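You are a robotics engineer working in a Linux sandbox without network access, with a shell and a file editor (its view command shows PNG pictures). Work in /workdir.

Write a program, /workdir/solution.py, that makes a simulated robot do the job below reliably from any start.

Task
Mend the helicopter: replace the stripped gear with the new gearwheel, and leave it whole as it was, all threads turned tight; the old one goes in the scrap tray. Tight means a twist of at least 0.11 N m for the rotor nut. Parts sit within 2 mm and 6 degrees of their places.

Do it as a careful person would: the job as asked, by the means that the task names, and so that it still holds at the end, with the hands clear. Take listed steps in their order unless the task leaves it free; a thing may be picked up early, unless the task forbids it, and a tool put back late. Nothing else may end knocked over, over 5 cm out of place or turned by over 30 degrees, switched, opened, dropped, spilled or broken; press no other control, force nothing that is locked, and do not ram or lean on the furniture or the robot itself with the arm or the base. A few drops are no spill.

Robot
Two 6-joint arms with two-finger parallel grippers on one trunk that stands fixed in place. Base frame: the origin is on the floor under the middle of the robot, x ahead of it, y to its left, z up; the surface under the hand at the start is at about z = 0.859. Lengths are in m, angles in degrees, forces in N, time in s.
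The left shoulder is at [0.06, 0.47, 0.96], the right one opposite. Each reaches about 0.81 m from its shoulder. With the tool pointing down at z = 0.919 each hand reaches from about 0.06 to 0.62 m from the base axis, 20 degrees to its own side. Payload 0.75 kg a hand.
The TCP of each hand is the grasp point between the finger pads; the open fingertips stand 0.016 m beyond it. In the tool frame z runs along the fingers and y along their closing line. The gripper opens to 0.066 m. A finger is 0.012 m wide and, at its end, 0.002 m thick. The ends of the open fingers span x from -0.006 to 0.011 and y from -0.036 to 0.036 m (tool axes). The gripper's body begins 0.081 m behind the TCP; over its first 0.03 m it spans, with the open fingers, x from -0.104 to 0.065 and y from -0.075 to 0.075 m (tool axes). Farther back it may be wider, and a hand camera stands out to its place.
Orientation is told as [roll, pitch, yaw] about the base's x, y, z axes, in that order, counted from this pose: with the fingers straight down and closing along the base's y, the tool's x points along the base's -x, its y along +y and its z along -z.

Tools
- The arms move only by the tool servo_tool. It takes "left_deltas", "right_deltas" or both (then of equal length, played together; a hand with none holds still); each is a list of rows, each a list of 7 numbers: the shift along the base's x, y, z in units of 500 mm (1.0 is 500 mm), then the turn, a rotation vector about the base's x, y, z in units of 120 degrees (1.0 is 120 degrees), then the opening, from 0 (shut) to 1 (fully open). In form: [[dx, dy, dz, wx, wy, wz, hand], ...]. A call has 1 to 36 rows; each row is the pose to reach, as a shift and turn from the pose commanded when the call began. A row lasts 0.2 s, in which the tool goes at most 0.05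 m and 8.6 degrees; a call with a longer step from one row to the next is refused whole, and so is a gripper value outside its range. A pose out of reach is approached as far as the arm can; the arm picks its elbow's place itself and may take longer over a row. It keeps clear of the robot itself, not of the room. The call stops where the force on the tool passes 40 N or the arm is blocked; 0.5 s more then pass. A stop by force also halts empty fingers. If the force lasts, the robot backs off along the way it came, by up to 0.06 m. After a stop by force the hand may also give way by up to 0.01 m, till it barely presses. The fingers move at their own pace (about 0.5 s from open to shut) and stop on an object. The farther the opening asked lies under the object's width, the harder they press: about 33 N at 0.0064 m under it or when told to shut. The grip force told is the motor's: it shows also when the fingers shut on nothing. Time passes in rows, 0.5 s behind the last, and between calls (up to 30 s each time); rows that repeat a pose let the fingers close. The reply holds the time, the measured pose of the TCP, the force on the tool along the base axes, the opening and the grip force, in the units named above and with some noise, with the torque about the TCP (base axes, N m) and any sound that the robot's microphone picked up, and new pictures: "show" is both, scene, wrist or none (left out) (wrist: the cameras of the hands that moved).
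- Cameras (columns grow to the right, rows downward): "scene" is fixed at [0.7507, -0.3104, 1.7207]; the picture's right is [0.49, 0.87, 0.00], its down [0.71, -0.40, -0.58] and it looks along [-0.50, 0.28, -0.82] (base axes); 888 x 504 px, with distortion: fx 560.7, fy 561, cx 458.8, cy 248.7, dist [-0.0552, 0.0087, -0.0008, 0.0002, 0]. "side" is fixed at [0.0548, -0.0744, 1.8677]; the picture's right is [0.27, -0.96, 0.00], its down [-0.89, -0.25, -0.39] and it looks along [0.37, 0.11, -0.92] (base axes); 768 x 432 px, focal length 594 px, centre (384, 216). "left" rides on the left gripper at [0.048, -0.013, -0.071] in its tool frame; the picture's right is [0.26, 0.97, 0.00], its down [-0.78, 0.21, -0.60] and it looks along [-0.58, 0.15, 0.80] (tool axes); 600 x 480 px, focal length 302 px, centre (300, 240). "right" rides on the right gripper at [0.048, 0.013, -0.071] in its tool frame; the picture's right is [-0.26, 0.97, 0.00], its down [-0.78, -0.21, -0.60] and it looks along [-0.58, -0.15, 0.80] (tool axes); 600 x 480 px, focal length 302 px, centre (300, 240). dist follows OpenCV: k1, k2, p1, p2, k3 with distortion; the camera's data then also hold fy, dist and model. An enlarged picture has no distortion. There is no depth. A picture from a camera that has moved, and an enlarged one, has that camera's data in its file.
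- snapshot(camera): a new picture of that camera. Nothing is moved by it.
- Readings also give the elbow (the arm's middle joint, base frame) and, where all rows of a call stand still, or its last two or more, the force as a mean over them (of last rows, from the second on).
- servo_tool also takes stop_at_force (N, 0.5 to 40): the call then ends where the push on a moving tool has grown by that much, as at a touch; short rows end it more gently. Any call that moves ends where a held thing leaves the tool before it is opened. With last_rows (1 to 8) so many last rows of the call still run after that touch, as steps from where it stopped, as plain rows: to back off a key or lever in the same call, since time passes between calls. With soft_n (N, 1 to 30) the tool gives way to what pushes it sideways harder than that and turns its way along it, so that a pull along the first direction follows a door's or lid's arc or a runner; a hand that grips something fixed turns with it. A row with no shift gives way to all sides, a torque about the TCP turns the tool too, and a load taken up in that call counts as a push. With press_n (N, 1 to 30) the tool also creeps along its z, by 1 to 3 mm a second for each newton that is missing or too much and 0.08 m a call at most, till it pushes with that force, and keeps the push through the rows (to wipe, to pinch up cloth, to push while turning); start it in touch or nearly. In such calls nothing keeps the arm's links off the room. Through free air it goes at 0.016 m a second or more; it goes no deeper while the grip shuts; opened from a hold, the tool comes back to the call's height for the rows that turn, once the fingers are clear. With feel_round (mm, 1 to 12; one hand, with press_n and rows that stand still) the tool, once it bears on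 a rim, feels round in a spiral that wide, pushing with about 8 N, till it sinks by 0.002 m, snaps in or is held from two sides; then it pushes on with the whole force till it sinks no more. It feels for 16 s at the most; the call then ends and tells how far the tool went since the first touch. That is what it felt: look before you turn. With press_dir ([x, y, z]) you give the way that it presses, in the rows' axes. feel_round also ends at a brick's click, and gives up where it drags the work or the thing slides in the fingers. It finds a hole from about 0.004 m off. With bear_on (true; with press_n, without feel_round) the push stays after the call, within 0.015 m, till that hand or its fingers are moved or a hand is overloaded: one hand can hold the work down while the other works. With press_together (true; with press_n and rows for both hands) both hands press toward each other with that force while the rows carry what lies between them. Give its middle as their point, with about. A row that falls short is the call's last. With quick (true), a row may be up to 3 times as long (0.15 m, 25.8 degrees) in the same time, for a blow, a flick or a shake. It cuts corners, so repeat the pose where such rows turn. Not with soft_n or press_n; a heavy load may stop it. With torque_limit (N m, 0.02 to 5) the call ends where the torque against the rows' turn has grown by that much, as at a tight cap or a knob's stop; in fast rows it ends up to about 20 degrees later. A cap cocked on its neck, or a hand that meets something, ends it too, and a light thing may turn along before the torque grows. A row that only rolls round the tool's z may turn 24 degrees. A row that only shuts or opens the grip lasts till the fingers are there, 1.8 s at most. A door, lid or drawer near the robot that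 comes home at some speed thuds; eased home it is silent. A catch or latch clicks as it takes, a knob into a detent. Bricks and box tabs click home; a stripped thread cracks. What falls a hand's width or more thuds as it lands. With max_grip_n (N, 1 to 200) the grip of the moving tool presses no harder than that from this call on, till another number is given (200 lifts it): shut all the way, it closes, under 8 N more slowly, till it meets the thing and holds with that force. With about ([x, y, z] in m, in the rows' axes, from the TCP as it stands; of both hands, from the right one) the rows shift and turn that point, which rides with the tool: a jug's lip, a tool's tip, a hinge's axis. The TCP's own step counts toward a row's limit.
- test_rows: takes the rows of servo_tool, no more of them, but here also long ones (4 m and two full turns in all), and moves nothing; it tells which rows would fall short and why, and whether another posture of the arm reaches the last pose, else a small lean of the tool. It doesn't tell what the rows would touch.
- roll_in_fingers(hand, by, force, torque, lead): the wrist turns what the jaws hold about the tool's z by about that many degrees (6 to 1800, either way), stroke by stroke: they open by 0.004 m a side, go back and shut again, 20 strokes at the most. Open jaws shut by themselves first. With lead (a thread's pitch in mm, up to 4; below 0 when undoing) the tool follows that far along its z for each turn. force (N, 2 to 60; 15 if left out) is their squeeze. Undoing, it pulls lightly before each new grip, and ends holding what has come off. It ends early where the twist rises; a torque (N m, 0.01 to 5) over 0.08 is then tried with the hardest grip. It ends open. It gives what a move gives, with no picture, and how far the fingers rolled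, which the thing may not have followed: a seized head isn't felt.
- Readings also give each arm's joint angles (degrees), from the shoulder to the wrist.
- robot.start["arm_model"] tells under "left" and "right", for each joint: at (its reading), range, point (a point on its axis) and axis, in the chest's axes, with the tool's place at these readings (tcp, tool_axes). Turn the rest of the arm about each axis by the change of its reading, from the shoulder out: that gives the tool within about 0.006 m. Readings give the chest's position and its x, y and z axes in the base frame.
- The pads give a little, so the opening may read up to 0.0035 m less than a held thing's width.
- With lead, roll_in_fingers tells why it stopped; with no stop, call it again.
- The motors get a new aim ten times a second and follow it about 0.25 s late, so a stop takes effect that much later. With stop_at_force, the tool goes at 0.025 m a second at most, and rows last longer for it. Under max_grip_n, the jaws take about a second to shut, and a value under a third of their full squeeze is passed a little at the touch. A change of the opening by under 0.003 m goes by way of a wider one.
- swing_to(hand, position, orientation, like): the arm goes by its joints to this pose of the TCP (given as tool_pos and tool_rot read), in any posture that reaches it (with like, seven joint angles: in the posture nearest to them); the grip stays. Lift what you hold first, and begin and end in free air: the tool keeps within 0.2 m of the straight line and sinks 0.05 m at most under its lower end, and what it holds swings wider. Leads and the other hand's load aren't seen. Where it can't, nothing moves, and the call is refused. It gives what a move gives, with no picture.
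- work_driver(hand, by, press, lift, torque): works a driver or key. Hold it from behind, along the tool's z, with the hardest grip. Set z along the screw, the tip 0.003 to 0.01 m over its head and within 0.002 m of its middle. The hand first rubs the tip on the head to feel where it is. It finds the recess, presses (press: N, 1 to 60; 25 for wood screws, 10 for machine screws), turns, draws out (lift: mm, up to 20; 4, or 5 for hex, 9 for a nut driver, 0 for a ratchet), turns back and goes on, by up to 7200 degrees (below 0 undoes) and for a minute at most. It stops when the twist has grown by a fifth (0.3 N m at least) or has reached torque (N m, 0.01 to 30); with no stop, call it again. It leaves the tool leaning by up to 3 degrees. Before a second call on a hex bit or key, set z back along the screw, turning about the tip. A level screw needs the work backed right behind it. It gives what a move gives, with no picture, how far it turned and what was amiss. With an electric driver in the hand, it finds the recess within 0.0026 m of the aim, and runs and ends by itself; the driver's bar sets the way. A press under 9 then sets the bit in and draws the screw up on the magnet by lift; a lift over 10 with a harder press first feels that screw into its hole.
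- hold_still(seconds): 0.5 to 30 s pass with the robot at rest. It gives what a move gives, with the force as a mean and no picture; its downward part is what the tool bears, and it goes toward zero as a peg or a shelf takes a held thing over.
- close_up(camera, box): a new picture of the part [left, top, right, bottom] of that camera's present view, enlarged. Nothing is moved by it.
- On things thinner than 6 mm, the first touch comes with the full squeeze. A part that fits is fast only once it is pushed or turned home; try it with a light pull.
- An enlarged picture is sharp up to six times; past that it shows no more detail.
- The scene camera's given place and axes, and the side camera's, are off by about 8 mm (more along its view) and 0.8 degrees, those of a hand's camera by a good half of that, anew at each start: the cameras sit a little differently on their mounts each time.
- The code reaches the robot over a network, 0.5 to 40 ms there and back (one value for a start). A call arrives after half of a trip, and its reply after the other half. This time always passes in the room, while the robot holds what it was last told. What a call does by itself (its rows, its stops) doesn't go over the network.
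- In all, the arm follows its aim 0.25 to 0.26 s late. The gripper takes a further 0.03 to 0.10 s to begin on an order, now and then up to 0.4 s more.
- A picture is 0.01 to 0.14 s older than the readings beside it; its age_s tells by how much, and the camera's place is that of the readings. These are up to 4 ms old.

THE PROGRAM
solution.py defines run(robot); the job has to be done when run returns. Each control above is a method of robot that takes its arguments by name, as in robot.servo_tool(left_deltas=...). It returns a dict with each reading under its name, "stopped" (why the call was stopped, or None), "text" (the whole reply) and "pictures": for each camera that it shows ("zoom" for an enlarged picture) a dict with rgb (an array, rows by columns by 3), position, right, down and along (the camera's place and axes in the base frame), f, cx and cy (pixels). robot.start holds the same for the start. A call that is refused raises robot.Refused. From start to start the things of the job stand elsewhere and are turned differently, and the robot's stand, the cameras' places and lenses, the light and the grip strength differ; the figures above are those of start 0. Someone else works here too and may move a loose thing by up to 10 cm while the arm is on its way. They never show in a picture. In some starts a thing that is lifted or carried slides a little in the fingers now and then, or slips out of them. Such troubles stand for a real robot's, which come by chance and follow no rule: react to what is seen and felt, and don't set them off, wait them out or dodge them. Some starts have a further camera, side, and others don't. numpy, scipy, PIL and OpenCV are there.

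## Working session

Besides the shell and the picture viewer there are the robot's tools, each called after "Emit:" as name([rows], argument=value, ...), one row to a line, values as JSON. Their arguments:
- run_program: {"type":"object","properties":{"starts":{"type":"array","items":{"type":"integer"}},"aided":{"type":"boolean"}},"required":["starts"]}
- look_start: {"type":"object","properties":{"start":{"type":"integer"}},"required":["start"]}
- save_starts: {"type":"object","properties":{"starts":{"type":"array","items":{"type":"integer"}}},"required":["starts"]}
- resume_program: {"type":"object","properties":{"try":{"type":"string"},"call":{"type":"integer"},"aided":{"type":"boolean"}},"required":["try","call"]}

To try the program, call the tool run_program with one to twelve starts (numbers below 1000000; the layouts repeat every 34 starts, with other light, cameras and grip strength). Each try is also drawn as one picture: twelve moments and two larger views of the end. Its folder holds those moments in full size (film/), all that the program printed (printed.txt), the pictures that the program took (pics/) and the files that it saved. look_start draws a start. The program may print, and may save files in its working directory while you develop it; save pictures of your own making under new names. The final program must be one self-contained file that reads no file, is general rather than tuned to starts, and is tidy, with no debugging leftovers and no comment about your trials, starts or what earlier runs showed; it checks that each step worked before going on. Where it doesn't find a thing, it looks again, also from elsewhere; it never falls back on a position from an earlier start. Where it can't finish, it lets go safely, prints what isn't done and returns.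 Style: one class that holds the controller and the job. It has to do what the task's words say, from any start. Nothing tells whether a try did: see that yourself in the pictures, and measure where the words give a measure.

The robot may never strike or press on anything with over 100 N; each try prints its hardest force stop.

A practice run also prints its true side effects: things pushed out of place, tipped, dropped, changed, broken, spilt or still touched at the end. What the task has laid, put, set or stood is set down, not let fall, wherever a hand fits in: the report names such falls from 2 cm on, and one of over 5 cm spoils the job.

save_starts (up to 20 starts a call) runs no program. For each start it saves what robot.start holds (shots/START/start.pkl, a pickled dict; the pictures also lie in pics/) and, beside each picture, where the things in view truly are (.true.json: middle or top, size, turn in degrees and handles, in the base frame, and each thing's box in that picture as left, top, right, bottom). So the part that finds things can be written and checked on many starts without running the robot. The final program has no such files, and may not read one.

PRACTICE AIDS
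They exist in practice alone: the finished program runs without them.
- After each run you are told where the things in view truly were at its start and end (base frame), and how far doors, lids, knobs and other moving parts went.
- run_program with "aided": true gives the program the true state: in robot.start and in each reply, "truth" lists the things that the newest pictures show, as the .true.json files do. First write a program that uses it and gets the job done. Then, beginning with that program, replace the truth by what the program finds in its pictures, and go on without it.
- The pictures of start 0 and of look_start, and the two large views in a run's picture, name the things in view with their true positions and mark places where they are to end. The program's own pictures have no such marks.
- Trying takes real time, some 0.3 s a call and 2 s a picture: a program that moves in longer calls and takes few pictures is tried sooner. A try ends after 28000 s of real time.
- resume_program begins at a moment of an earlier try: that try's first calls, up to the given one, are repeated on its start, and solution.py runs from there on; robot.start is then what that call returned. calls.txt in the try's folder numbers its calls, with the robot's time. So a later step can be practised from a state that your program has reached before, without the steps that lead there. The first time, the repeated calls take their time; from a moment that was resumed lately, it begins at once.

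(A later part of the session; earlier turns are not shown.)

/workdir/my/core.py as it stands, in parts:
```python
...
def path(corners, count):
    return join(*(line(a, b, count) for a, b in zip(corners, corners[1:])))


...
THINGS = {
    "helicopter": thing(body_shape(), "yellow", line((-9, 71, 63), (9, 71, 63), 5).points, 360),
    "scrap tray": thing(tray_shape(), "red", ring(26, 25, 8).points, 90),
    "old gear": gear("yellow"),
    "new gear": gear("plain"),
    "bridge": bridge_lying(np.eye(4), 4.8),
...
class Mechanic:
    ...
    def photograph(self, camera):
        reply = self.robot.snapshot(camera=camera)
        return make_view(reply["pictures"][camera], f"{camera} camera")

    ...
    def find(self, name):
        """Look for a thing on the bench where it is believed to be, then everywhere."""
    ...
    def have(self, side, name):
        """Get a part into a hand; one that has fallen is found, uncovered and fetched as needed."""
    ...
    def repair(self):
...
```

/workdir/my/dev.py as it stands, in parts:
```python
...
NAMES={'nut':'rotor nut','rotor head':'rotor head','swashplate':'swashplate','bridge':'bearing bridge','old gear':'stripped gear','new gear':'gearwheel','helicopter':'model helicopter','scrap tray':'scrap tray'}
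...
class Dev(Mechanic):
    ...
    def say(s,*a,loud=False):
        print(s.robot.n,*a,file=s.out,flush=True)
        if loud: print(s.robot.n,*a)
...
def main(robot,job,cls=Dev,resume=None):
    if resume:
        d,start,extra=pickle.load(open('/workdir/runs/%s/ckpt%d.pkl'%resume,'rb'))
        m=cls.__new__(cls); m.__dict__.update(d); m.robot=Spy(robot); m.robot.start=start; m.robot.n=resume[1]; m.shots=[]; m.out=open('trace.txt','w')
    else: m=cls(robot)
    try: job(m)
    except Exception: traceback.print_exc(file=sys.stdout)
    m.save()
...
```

View /workdir/my/m.png

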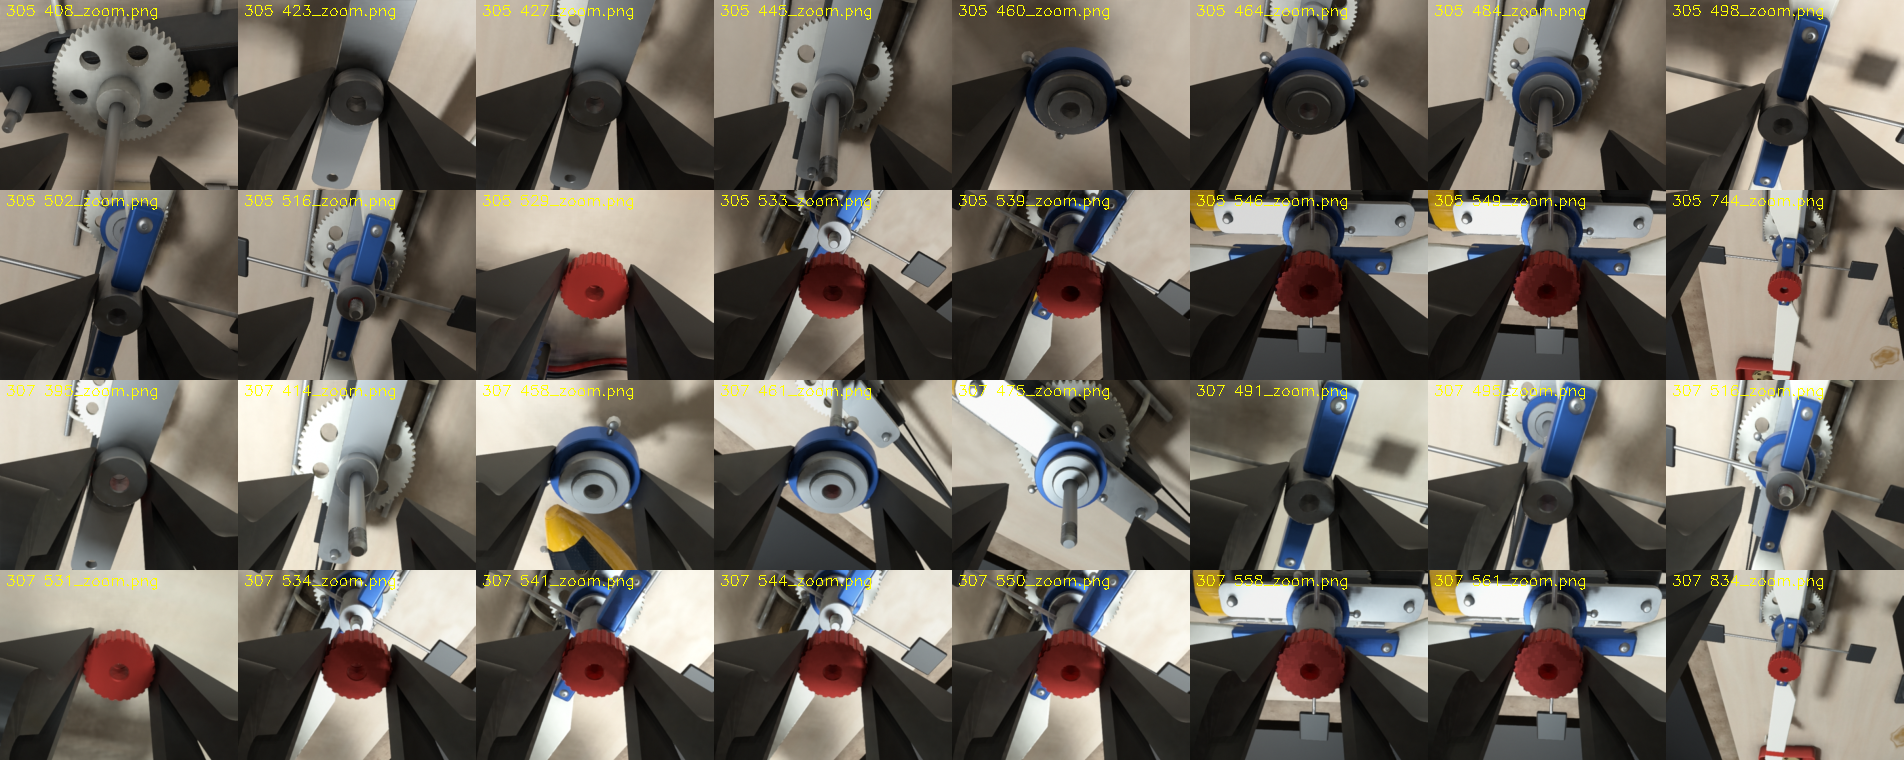

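```bash
cd /workdir; python3 - <<'EOF'
import glob,re
for d in sorted(glob.glob('runs/0[34]*/trace.txt')):
    T=open(d).read()
    if 'STEP tighten_nut' not in T or 'STEP inspect' not in T: continue
    a=T[T.index('STEP start_nut'):]
    first=a[:a.index('  roll')]
    y0=re.findall(r'see#\d+ nut/0 in left True.*\] (-?[\d.]+) \d+\n',first)
    rolls=re.findall(r'roll (-?\d+) turns (-?[\d.]+) \[(.*?)\].*Tz (-?[\d.]+)',a)
    if not y0: continue
    last=[float(x) for x in rolls[-1][2].split(',')]
    print(d[5:17],'set on',y0[-1],'end',last[0],'heli',last[-1],'diff',round((last[0]-last[-1]-float(y0[-1])-90)%360),'turns',rolls[-1][1],'Tz',[r[3] for r in rolls[-6:]])
EOF
```

```text
030_start9/t set on 36.0 end -7.0 heli -94.0 diff 321 turns -0.10 Tz ['0.2', '0.16', '0.25', '0.29', '0.34', '0.35']
031_start215 set on 176.0 end 139.0 heli -93.0 diff 326 turns -0.12 Tz ['0.14', '0.14', '0.21', '0.23', '0.3', '0.28']
031_start216 set on -142.0 end 149.0 heli -91.0 diff 292 turns -0.18 Tz ['0.13', '0.24', '0.23', '0.26', '0.29', '0.35']
031_start217 set on 148.0 end 109.0 heli -91.0 diff 322 turns -0.15 Tz ['0.17', '0.21', '0.26', '0.26', '0.31', '0.35']
031_start218 set on 144.0 end 83.0 heli -93.0 diff 302 turns -0.13 Tz ['0.19', '0.2', '0.23', '0.27', '0.34', '0.35']
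031_start219 set on 138.0 end 94.0 heli -94.0 diff 320 turns -0.12 Tz ['0.14', '0.2', '0.26', '0.29', '0.31', '0.38']
031_start220 set on 139.0 end 103.0 heli -93.0 diff 327 turns -0.07 Tz ['0.16', '0.19', '0.21', '0.22', '0.28', '0.39']
031_start221 set on 145.0 end 103.0 heli -93.0 diff 321 turns -0.10 Tz ['0.12', '0.18', '0.15', '0.26', '0.33', '0.4']
031_start222 set on 170.0 end 129.0 heli -95.0 diff 324 turns -0.12 Tz ['0.17', '0.21', '0.21', '0.25', '0.33', '0.32']
031_start223 set on 175.0 end 137.0 heli -86.0 diff 318 turns -0.13 Tz ['0.18', '0.21', '0.28', '0.2', '0.3', '0.34']
031_start224 set on 137.0 end 100.0 heli -90.0 diff 323 turns -0.08 Tz ['0.2', '0.15', '0.21', '0.31', '0.28', '0.32']
031_start225 set on 108.0 end 37.0 heli -97.0 diff 296 turns -0.23 Tz ['0.14', '0.22', '0.26', '0.32', '0.27', '0.25']
032_start214 set on 162.0 end 122.0 heli -91.0 diff 321 turns -0.13 Tz ['0.11', '0.15', '0.21', '0.22', '0.29', '0.34']
032_start217 set on 165.0 end 125.0 heli -92.0 diff 322 turns -0.10 Tz ['0.2', '0.24', '0.25', '0.26', '0.35', '0.37']
037_start226 set on 171.0 end 129.0 heli -93.0 diff 321 turns -0.12 Tz ['0.22', '0.21', '0.29', '0.29', '0.35', '0.34']
037_start227 set on 132.0 end 97.0 heli -93.0 diff 328 turns -0.28 Tz ['-0.11', '0.27', '0.24', '0.21', '0.36', '0.37']
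037_start228 set on 177.0 end 136.0 heli -90.0 diff 319 turns -0.10 Tz ['0.19', '0.25', '0.26', '0.27', '0.35', '0.38']
037_start229 set on 135.0 end 100.0 heli -94.0 diff 329 turns -0.12 Tz ['0.14', '0.18', '0.24', '0.23', '0.38', '0.27']
037_start230 set on 102.0 end 63.0 heli -93.0 diff 324 turns -0.08 Tz ['0.15', '0.18', '0.22', '0.24', '0.27', '0.39']
037_start231 set on 103.0 end 58.0 heli -97.0 diff 322 turns -0.12 Tz ['0.16', '0.21', '0.21', '0.23', '0.27', '0.32']
037_start232 set on 146.0 end 109.0 heli -93.0 diff 326 turns -0.08 Tz ['0.15', '0.15', '0.22', '0.28', '0.29', '0.34']
037_start233 set on 131.0 end 93.0 heli -87.0 diff 319 turns -0.37 Tz ['0.2', '0.12', '-0.05', '0.11', '0.31', '0.42']
037_start234 set on 146.0 end 106.0 heli -94.0 diff 324 turns -0.07 Tz ['0.14', '0.2', '0.26', '0.24', '0.28', '0.32']
037_start235 set on 100.0 end 62.0 heli -94.0 diff 326 turns -0.23 Tz ['0.16', '0.2', '0.25', '0.28', '0.35', '0.35']
037_start237 set on 146.0 end 110.0 heli -88.0 diff 322 turns -0.05 Tz ['0.15', '0.16', '0.19', '0.19', '0.24', '0.38']
038_start238 set on -165.0 end 157.0 heli -92.0 diff 324 turns -0.15 Tz ['0.18', '-0.13', '0.24', '0.25', '0.3', '0.35']
038_start239 set on 124.0 end 87.0 heli -92.0 diff 325 turns -0.10 Tz ['0.16', '0.23', '0.24', '0.24', '0.3', '0.35']
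038_start240 set on 166.0 end 125.0 heli -97.0 diff 326 turns -0.12 Tz ['0.12', '0.19', '0.21', '0.23', '0.29', '0.29']
038_start241 set on 128.0 end 87.0 heli -99.0 diff 328 turns -0.10 Tz ['0.18', '0.15', '0.17', '0.22', '0.28', '0.35']
038_start242 set on 102.0 end 60.0 heli -94.0 diff 322 turns -0.10 Tz ['0.17', '0.22', '0.22', '0.15', '0.35', '0.43']
038_start243 set on 142.0 end 105.0 heli -95.0 diff 328 turns -0.10 Tz ['0.14', '0.17', '0.17', '0.18', '0.24', '0.38']
038_start244 set on 136.0 end 100.0 heli -93.0 diff 327 turns -0.08 Tz ['0.15', '0.18', '0.25', '0.3', '0.24', '0.38']
038_start245 set on 114.0 end 78.0 heli -91.0 diff 325 turns -0.13 Tz ['0.14', '0.21', '0.19', '0.25', '0.29', '0.32']
038_start246 set on 167.0 end 128.0 heli -96.0 diff 327 turns -0.17 Tz ['0.13', '0.19', '0.24', '0.21', '0.25', '0.32']
038_start247 set on 123.0 end 64.0 heli -96.0 diff 307 turns -0.15 Tz ['0.2', '0.26', '0.27', '0.27', '0.33', '0.42']
038_start248 set on 174.0 end 135.0 heli -91.0 diff 322 turns -0.10 Tz ['0.17', '0.19', '0.2', '0.22', '0.27', '0.33']
038_start249 set on 173.0 end 135.0 heli -96.0 diff 328 turns -0.08 Tz ['0.13', '0.14', '0.19', '0.2', '0.22', '0.35']
039_start230 set on 99.0 end 63.0 heli -91.0 diff 325 turns -0.08 Tz ['0.17', '0.19', '0.25', '0.22', '0.28', '0.36']
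039_start236 set on 174.0 end 137.0 heli -92.0 diff 325 turns -0.23 Tz ['0.14', '0.15', '0.2', '0.22', '0.26', '0.31']
039_start241 set on 176.0 end 127.0 heli -100.0 diff 321 turns -0.13 Tz ['0.17', '0.23', '0.26', '0.28', '0.31', '0.33']
039_start245 set on 173.0 end 137.0 heli -94.0 diff 328 turns -0.10 Tz ['0.1', '0.21', '0.24', '0.22', '0.27', '0.33']
```

```bash
cd /workdir; cmp solution.py my/core_v10.py && cmp my/core.py my/core_v10.py && cat > solution.py <<'EOF'
import sys; sys.path.insert(0,'/workdir/my')
from dev import *
class T(Dev):
    def tell(s,tag,name):
        s.photograph('left')
        t=s.robot.truth[NAMES[name]]; s.say(tag,name,t['centre'],t['yaw'],t['tilt'],loud=True)
    def turn_over(s,name):
        try: super().turn_over(name)
        finally: s.tell('ROLLED',name)
    def flip(s,name):
        s.have('left',name)
        if s.things[name] is THINGS[name]: s.turn_over(name)
        s.find(name); s.say('BELIEVED upturned',s.things[name] is not THINGS[name],loud=True)
    def steps(s):
        return super().steps()[:4]+[('flip',s.flip,'swashplate'),('flip',s.flip,'bridge'),('mount',s.mount,'bridge'),('mount',s.mount,'swashplate'),('tell',s.tell,'END','bridge'),('tell',s.tell,'END','swashplate')]
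def run(robot): main(robot,lambda m:m.repair(),T)
EOF
```

```text
(no output)
```

Emit:
run_program(starts=[298,300,302,308], aided=true)

```text
start 298: the program ran to its end; ended at 1216 s after 555 calls; force stops 0; side effects: none; picture: runs/057_start298/film.png
truly, at the start (base frame, m): gearwheel middle [0.437, 0.431, 0.876], turned -93.0 degrees; bearing bridge middle [0.498, 0.22, 0.945], turned -90.0 degrees; swashplate middle [0.498, 0.22, 0.961], turned -90.0 degrees; rotor head middle [0.498, 0.22, 0.985], turned -90.0 degrees; rotor nut middle [0.498, 0.22, 1.006], turned -90.0 degrees; stripped gear middle [0.498, 0.22, 0.928], turned -90.0 degrees; scrap tray top [0.463, -0.165, 0.872], turned -90.0 degrees; model helicopter middle [0.498, 0.142, 0.938], turned -90.0 degrees; nut driver middle [0.655, 0.37, 0.877], turned 180.0 degrees; scrap tray middle [0.463, -0.165, 0.881], turned -90.0 degrees
truly, at the end (base frame, m): gearwheel middle [0.437, 0.431, 0.876], turned -93.0 degrees; bearing bridge middle [0.496, 0.217, 0.945], turned -90.0 degrees; swashplate middle [0.496, 0.217, 0.961], turned 150.0 degrees; rotor head middle [0.487, 0.664, 0.883], turned 87.0 degrees; rotor nut middle [0.549, 0.484, 0.874], turned 33.0 degrees; stripped gear middle [0.496, 0.217, 0.928], turned -90.0 degrees; scrap tray top [0.463, -0.165, 0.872], turned -90.0 degrees
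truly, parts that move: soldering station switch turns from -12 (shut) to 12 (open) degrees: -12 at the start, -12 to -12 on the way, -12 at the end; pitch stick turns from 0 (shut) to 27 (open) degrees: -0 at the start, -0 to -0 on the way, -0 at the end; tape measure hook slides from 0 (shut) to 50 (open) mm: -0 at the start, -0 to -0 on the way, -0 at the end; temperature dial turns from 0 (shut) to 240 (open) degrees: 0 at the start, 0 to 0 on the way, 0 at the end; roll gimbal turns from 0 (shut) to 25 (open) degrees: 0 at the start, 0 to 0 on the way, 0 at the end; fume fan switch turns from -12 (shut) to 12 (open) degrees: -12 at the start, -12 to -12 on the way, -12 at the end; fan rotor turns from 0 (shut) to 360 (open) degrees: 0 at the start, 0 to 0 on the way, 0 at the end; throttle stick turns from -27 (shut) to 27 (open) degrees: -27 at the start, -27 to -27 on the way, -27 at the end
313 ROLLED swashplate [0.567, 0.54, 0.877] -69.0 180
318 BELIEVED upturned True
361 ROLLED bridge [0.422, 0.593, 0.875] -90.0 180
366 BELIEVED upturned True
407 ROLLED bridge [0.413, 0.749, 0.875] -90.0 0
Trying again: the bridge lay upside down.
503 ROLLED swashplate [0.566, 0.539, 0.877] 24.0 0
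Trying again: the swashplate lay upside down.
551 END bridge [0.496, 0.217, 0.945] -90.0 0
552 END swashplate [0.496, 0.217, 0.961] 150.0 0
The helicopter is mended.

start 300: the program ran to its end; ended at 1007 s after 474 calls; force stops 0; side effects: none; picture: runs/057_start300/film.png
truly, at the start (base frame, m): gearwheel middle [0.483, 0.458, 0.876], turned 4.0 degrees; bearing bridge middle [0.448, 0.27, 0.945], turned -90.0 degrees; swashplate middle [0.448, 0.27, 0.961], turned -90.0 degrees; rotor head middle [0.448, 0.27, 0.985], turned -90.0 degrees; rotor nut middle [0.448, 0.27, 1.006], turned -90.0 degrees; stripped gear middle [0.448, 0.27, 0.928], turned -90.0 degrees; scrap tray top [0.413, -0.115, 0.872], turned -90.0 degrees; model helicopter middle [0.448, 0.192, 0.938], turned -90.0 degrees; nut driver middle [0.605, 0.42, 0.877], turned 180.0 degrees
truly, at the end (base frame, m): gearwheel middle [0.483, 0.458, 0.876], turned 4.0 degrees; bearing bridge middle [0.446, 0.269, 0.945], turned -90.0 degrees; swashplate middle [0.446, 0.269, 0.961], turned 29.0 degrees; rotor head middle [0.424, 0.687, 0.883], turned 89.0 degrees; rotor nut middle [0.49, 0.543, 0.874], turned 34.0 degrees; stripped gear middle [0.446, 0.269, 0.928], turned -91.0 degrees; scrap tray top [0.413, -0.115, 0.872], turned -90.0 degrees; model helicopter middle [0.445, 0.191, 0.938], turned -90.0 degrees; white battery plug middle [0.607, 0.71, 0.872], turned 179.0 degrees; nut driver middle [0.605, 0.42, 0.877], turned 180.0 degrees
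truly, parts that move: temperature dial turns from 0 (shut) to 240 (open) degrees: 0 at the start, 0 to 0 on the way, 0 at the end; pitch stick turns from 0 (shut) to 27 (open) degrees: -0 at the start, -0 to -0 on the way, -0 at the end; tape measure hook slides from 0 (shut) to 50 (open) mm: -0 at the start, -0 to -0 on the way, -0 at the end; throttle stick turns from -27 (shut) to 27 (open) degrees: -27 at the start, -27 to -27 on the way, -27 at the end; transmitter power switch turns from -12 (shut) to 12 (open) degrees: -12 at the start, -12 to -12 on the way, -12 at the end; roll gimbal turns from 0 (shut) to 25 (open) degrees: 0 at the start, 0 to 0 on the way, 0 at the end
231 ROLLED swashplate [0.358, 0.487, 0.877] 65.0 180
Trying again: the fingers missed the swashplate.
255 BELIEVED upturned True
302 ROLLED bridge [0.354, 0.474, 0.875] 89.0 180
308 BELIEVED upturned False
349 ROLLED bridge [0.354, 0.497, 0.875] -91.0 0
Trying again: the bridge lay upside down.
435 ROLLED swashplate [0.357, 0.467, 0.877] -27.0 0
Trying again: the swashplate lay upside down.
470 END bridge [0.446, 0.269, 0.945] -90.0 0
471 END swashplate [0.446, 0.269, 0.961] 29.0 0
The helicopter is mended.

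start 302: the program ran to its end; ended at 1066 s after 495 calls; force stops 0; side effects: none; picture: runs/057_start302/film.png
truly, at the start (base frame, m): gearwheel middle [0.353, 0.303, 0.876], turned -79.0 degrees; bearing bridge middle [0.448, 0.12, 0.945], turned -90.0 degrees; swashplate middle [0.448, 0.12, 0.961], turned -90.0 degrees; rotor head middle [0.448, 0.12, 0.985], turned -90.0 degrees; rotor nut middle [0.448, 0.12, 1.006], turned -90.0 degrees; stripped gear middle [0.448, 0.12, 0.928], turned -90.0 degrees; scrap tray top [0.413, -0.265, 0.872], turned -90.0 degrees; model helicopter middle [0.448, 0.042, 0.938], turned -90.0 degrees; scrap tray middle [0.413, -0.265, 0.881], turned -90.0 degrees; nut driver middle [0.605, 0.27, 0.877], turned 180.0 degrees; speed controller board middle [0.64, 0.14, 0.882], turned -90.0 degrees
truly, at the end (base frame, m): gearwheel middle [0.353, 0.303, 0.876], turned -79.0 degrees; bearing bridge middle [0.441, 0.119, 0.945], turned -87.0 degrees; swashplate middle [0.441, 0.119, 0.961], turned 34.0 degrees; rotor head middle [0.429, 0.459, 0.883], turned -87.0 degrees; rotor nut middle [0.529, 0.344, 0.874], turned -34.0 degrees; stripped gear middle [0.441, 0.119, 0.928], turned -86.0 degrees; scrap tray top [0.413, -0.265, 0.872], turned -90.0 degrees; white battery plug middle [0.607, 0.56, 0.872], turned 179.0 degrees; white battery minus lead middle [0.609, 0.633, 0.872]; white battery plus lead middle [0.616, 0.633, 0.872]; scrap tray middle [0.413, -0.265, 0.881], turned -90.0 degrees; flight battery middle [0.608, 0.729, 0.883], turned -91.0 degrees
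truly, parts that move: pitch stick turns from 0 (shut) to 27 (open) degrees: -0 at the start, -0 to -0 on the way, -0 at the end; roll gimbal turns from 0 (shut) to 25 (open) degrees: 0 at the start, 0 to 0 on the way, 0 at the end; tape measure hook slides from 0 (shut) to 50 (open) mm: -0 at the start, -0 to -0 on the way, -0 at the end; rear left motor turns from 0 (shut) to 360 (open) degrees: -0 at the start, -0 to -0 on the way, -0 at the end; temperature dial turns from 0 (shut) to 240 (open) degrees: 0 at the start, 0 to 0 on the way, 0 at the end; throttle stick turns from -27 (shut) to 27 (open) degrees: -27 at the start, -27 to -27 on the way, -27 at the end; transmitter power switch turns from -12 (shut) to 12 (open) degrees: -12 at the start, -12 to -12 on the way, -12 at the end; drone battery socket turns from 0 (shut) to 25 (open) degrees: -0 at the start, -0 to -0 on the way, -0 at the end
244 ROLLED swashplate [0.507, 0.595, 0.877] 73.0 180
250 BELIEVED upturned True
291 ROLLED bridge [0.379, 0.794, 0.875] -86.0 180
296 BELIEVED upturned True
341 ROLLED bridge [0.38, 0.786, 0.875] 95.0 0
Trying again: the bridge lay upside down.
442 ROLLED swashplate [0.51, 0.591, 0.877] -21.0 0
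Trying again: the swashplate lay upside down.
491 END bridge [0.441, 0.119, 0.945] -87.0 0
492 END swashplate [0.441, 0.119, 0.961] 34.0 0
The helicopter is mended.

start 308: the program ran to its end; ended at 1104 s after 509 calls; force stops 0; side effects: none; picture: runs/057_start308/film.png
truly, at the start (base frame, m): gearwheel middle [0.278, 0.238, 0.876], turned 63.0 degrees; bearing bridge middle [0.398, 0.07, 0.945], turned -90.0 degrees; swashplate middle [0.398, 0.07, 0.961], turned -90.0 degrees; rotor head middle [0.398, 0.07, 0.985], turned -90.0 degrees; rotor nut middle [0.398, 0.07, 1.006], turned -90.0 degrees; stripped gear middle [0.398, 0.07, 0.928], turned -90.0 degrees; scrap tray top [0.363, -0.315, 0.872], turned -90.0 degrees; model helicopter middle [0.398, -0.008, 0.938], turned -90.0 degrees; brass wool ball middle [0.57, -0.09, 0.888], turned -90.0 degrees; scrap tray middle [0.363, -0.315, 0.881], turned -90.0 degrees; nut driver middle [0.555, 0.22, 0.877], turned 180.0 degrees; speed controller board middle [0.59, 0.09, 0.882], turned -90.0 degrees; flight battery middle [0.615, 0.291, 0.883], turned 91.0 degrees; soldering iron stand middle [0.635, -0.09, 0.889], turned -90.0 degrees; solder reel middle [0.65, -0.005, 0.88], turned -90.0 degrees; soldering iron middle [0.649, -0.09, 0.907], turned -90.0 degrees
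truly, at the end (base frame, m): gearwheel middle [0.278, 0.238, 0.876], turned 63.0 degrees; bearing bridge middle [0.389, 0.081, 0.945], turned -90.0 degrees; swashplate middle [0.389, 0.081, 0.961], turned 149.0 degrees; rotor head middle [0.395, 0.428, 0.883], turned -91.0 degrees; rotor nut middle [0.495, 0.312, 0.874], turned 40.0 degrees; stripped gear middle [0.389, 0.081, 0.928], turned -90.0 degrees; scrap tray top [0.363, -0.315, 0.872], turned -90.0 degrees; white battery minus lead middle [0.559, 0.583, 0.872]; scrap tray middle [0.363, -0.315, 0.881], turned -90.0 degrees; white battery plug middle [0.557, 0.509, 0.872], turned 179.0 degrees; blue battery plug middle [0.61, 0.46, 0.872], turned 1.0 degrees
truly, parts that move: pitch stick turns from 0 (shut) to 27 (open) degrees: -0 at the start, -0 to -0 on the way, -0 at the end; roll gimbal turns from 0 (shut) to 25 (open) degrees: 0 at the start, 0 to 0 on the way, 0 at the end; tape measure hook slides from 0 (shut) to 50 (open) mm: -0 at the start, -0 to -0 on the way, -0 at the end; rear left motor turns from 0 (shut) to 360 (open) degrees: -0 at the start, -0 to -0 on the way, -0 at the end; temperature dial turns from 0 (shut) to 240 (open) degrees: 0 at the start, 0 to 0 on the way, 0 at the end; throttle stick turns from -27 (shut) to 27 (open) degrees: -27 at the start, -27 to -27 on the way, -27 at the end; transmitter power switch turns from -12 (shut) to 12 (open) degrees: -12 at the start, -12 to -12 on the way, -12 at the end; yaw gimbal turns from 0 (shut) to 25 (open) degrees: 0 at the start, 0 to 0 on the way, 0 at the end
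263 ROLLED swashplate [0.487, 0.627, 0.877] -68.0 180
268 BELIEVED upturned True
314 ROLLED bridge [0.318, 0.597, 0.875] 89.0 180
320 BELIEVED upturned True
359 ROLLED bridge [0.317, 0.602, 0.875] -91.0 0
Trying again: the bridge lay upside down.
462 ROLLED swashplate [0.487, 0.515, 0.877] -158.0 0
Trying again: the swashplate lay upside down.
505 END bridge [0.389, 0.081, 0.945] -90.0 0
506 END swashplate [0.389, 0.081, 0.961] 149.0 0
The helicopter is mended.
```

```bash
cd /workdir; cp solution.py my/both_harness.py; cp my/core_v10.py solution.py
```

```text
(no output)
```

```bash
cd /workdir; cmp solution.py runs/056_start308/solution.py && echo "same file as in the 12 unaided tries"; grep -n "^import\|^from\|^class \|open(\|truth\|pickle\|imwrite\|sleep\|print(" solution.py; awk 'length>120' solution.py | wc -l; cd /tmp && python3 -c "import importlib.util as u; s=u.spec_from_file_location('s','/workdir/solution.py'); m=u.module_from_spec(s); s.loader.exec_module(m); print(m.run)"
```

```text
same file as in the 12 unaided tries
5:from itertools import product
6:from types import SimpleNamespace
8:import cv2
9:import numpy as np
10:from numpy.linalg import inv, norm, solve
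11:from scipy.spatial import ConvexHull
12:from scipy.spatial.transform import Rotation
520:class Mechanic:
1904:                    print(f"The nut is tight at about {reached:.2f} N m.")
1935:                    print(f"The {side} hand is not clear: {trouble}.")
1944:                print(f"Trying again: {mishap}.")
1966:            print("The helicopter is mended.")
1968:            print(f"Stopped: {trouble}. Not done: {'; '.join(step[0] for step in steps)}.")
0
<function run at 0x7f1dfd8218a0>
```

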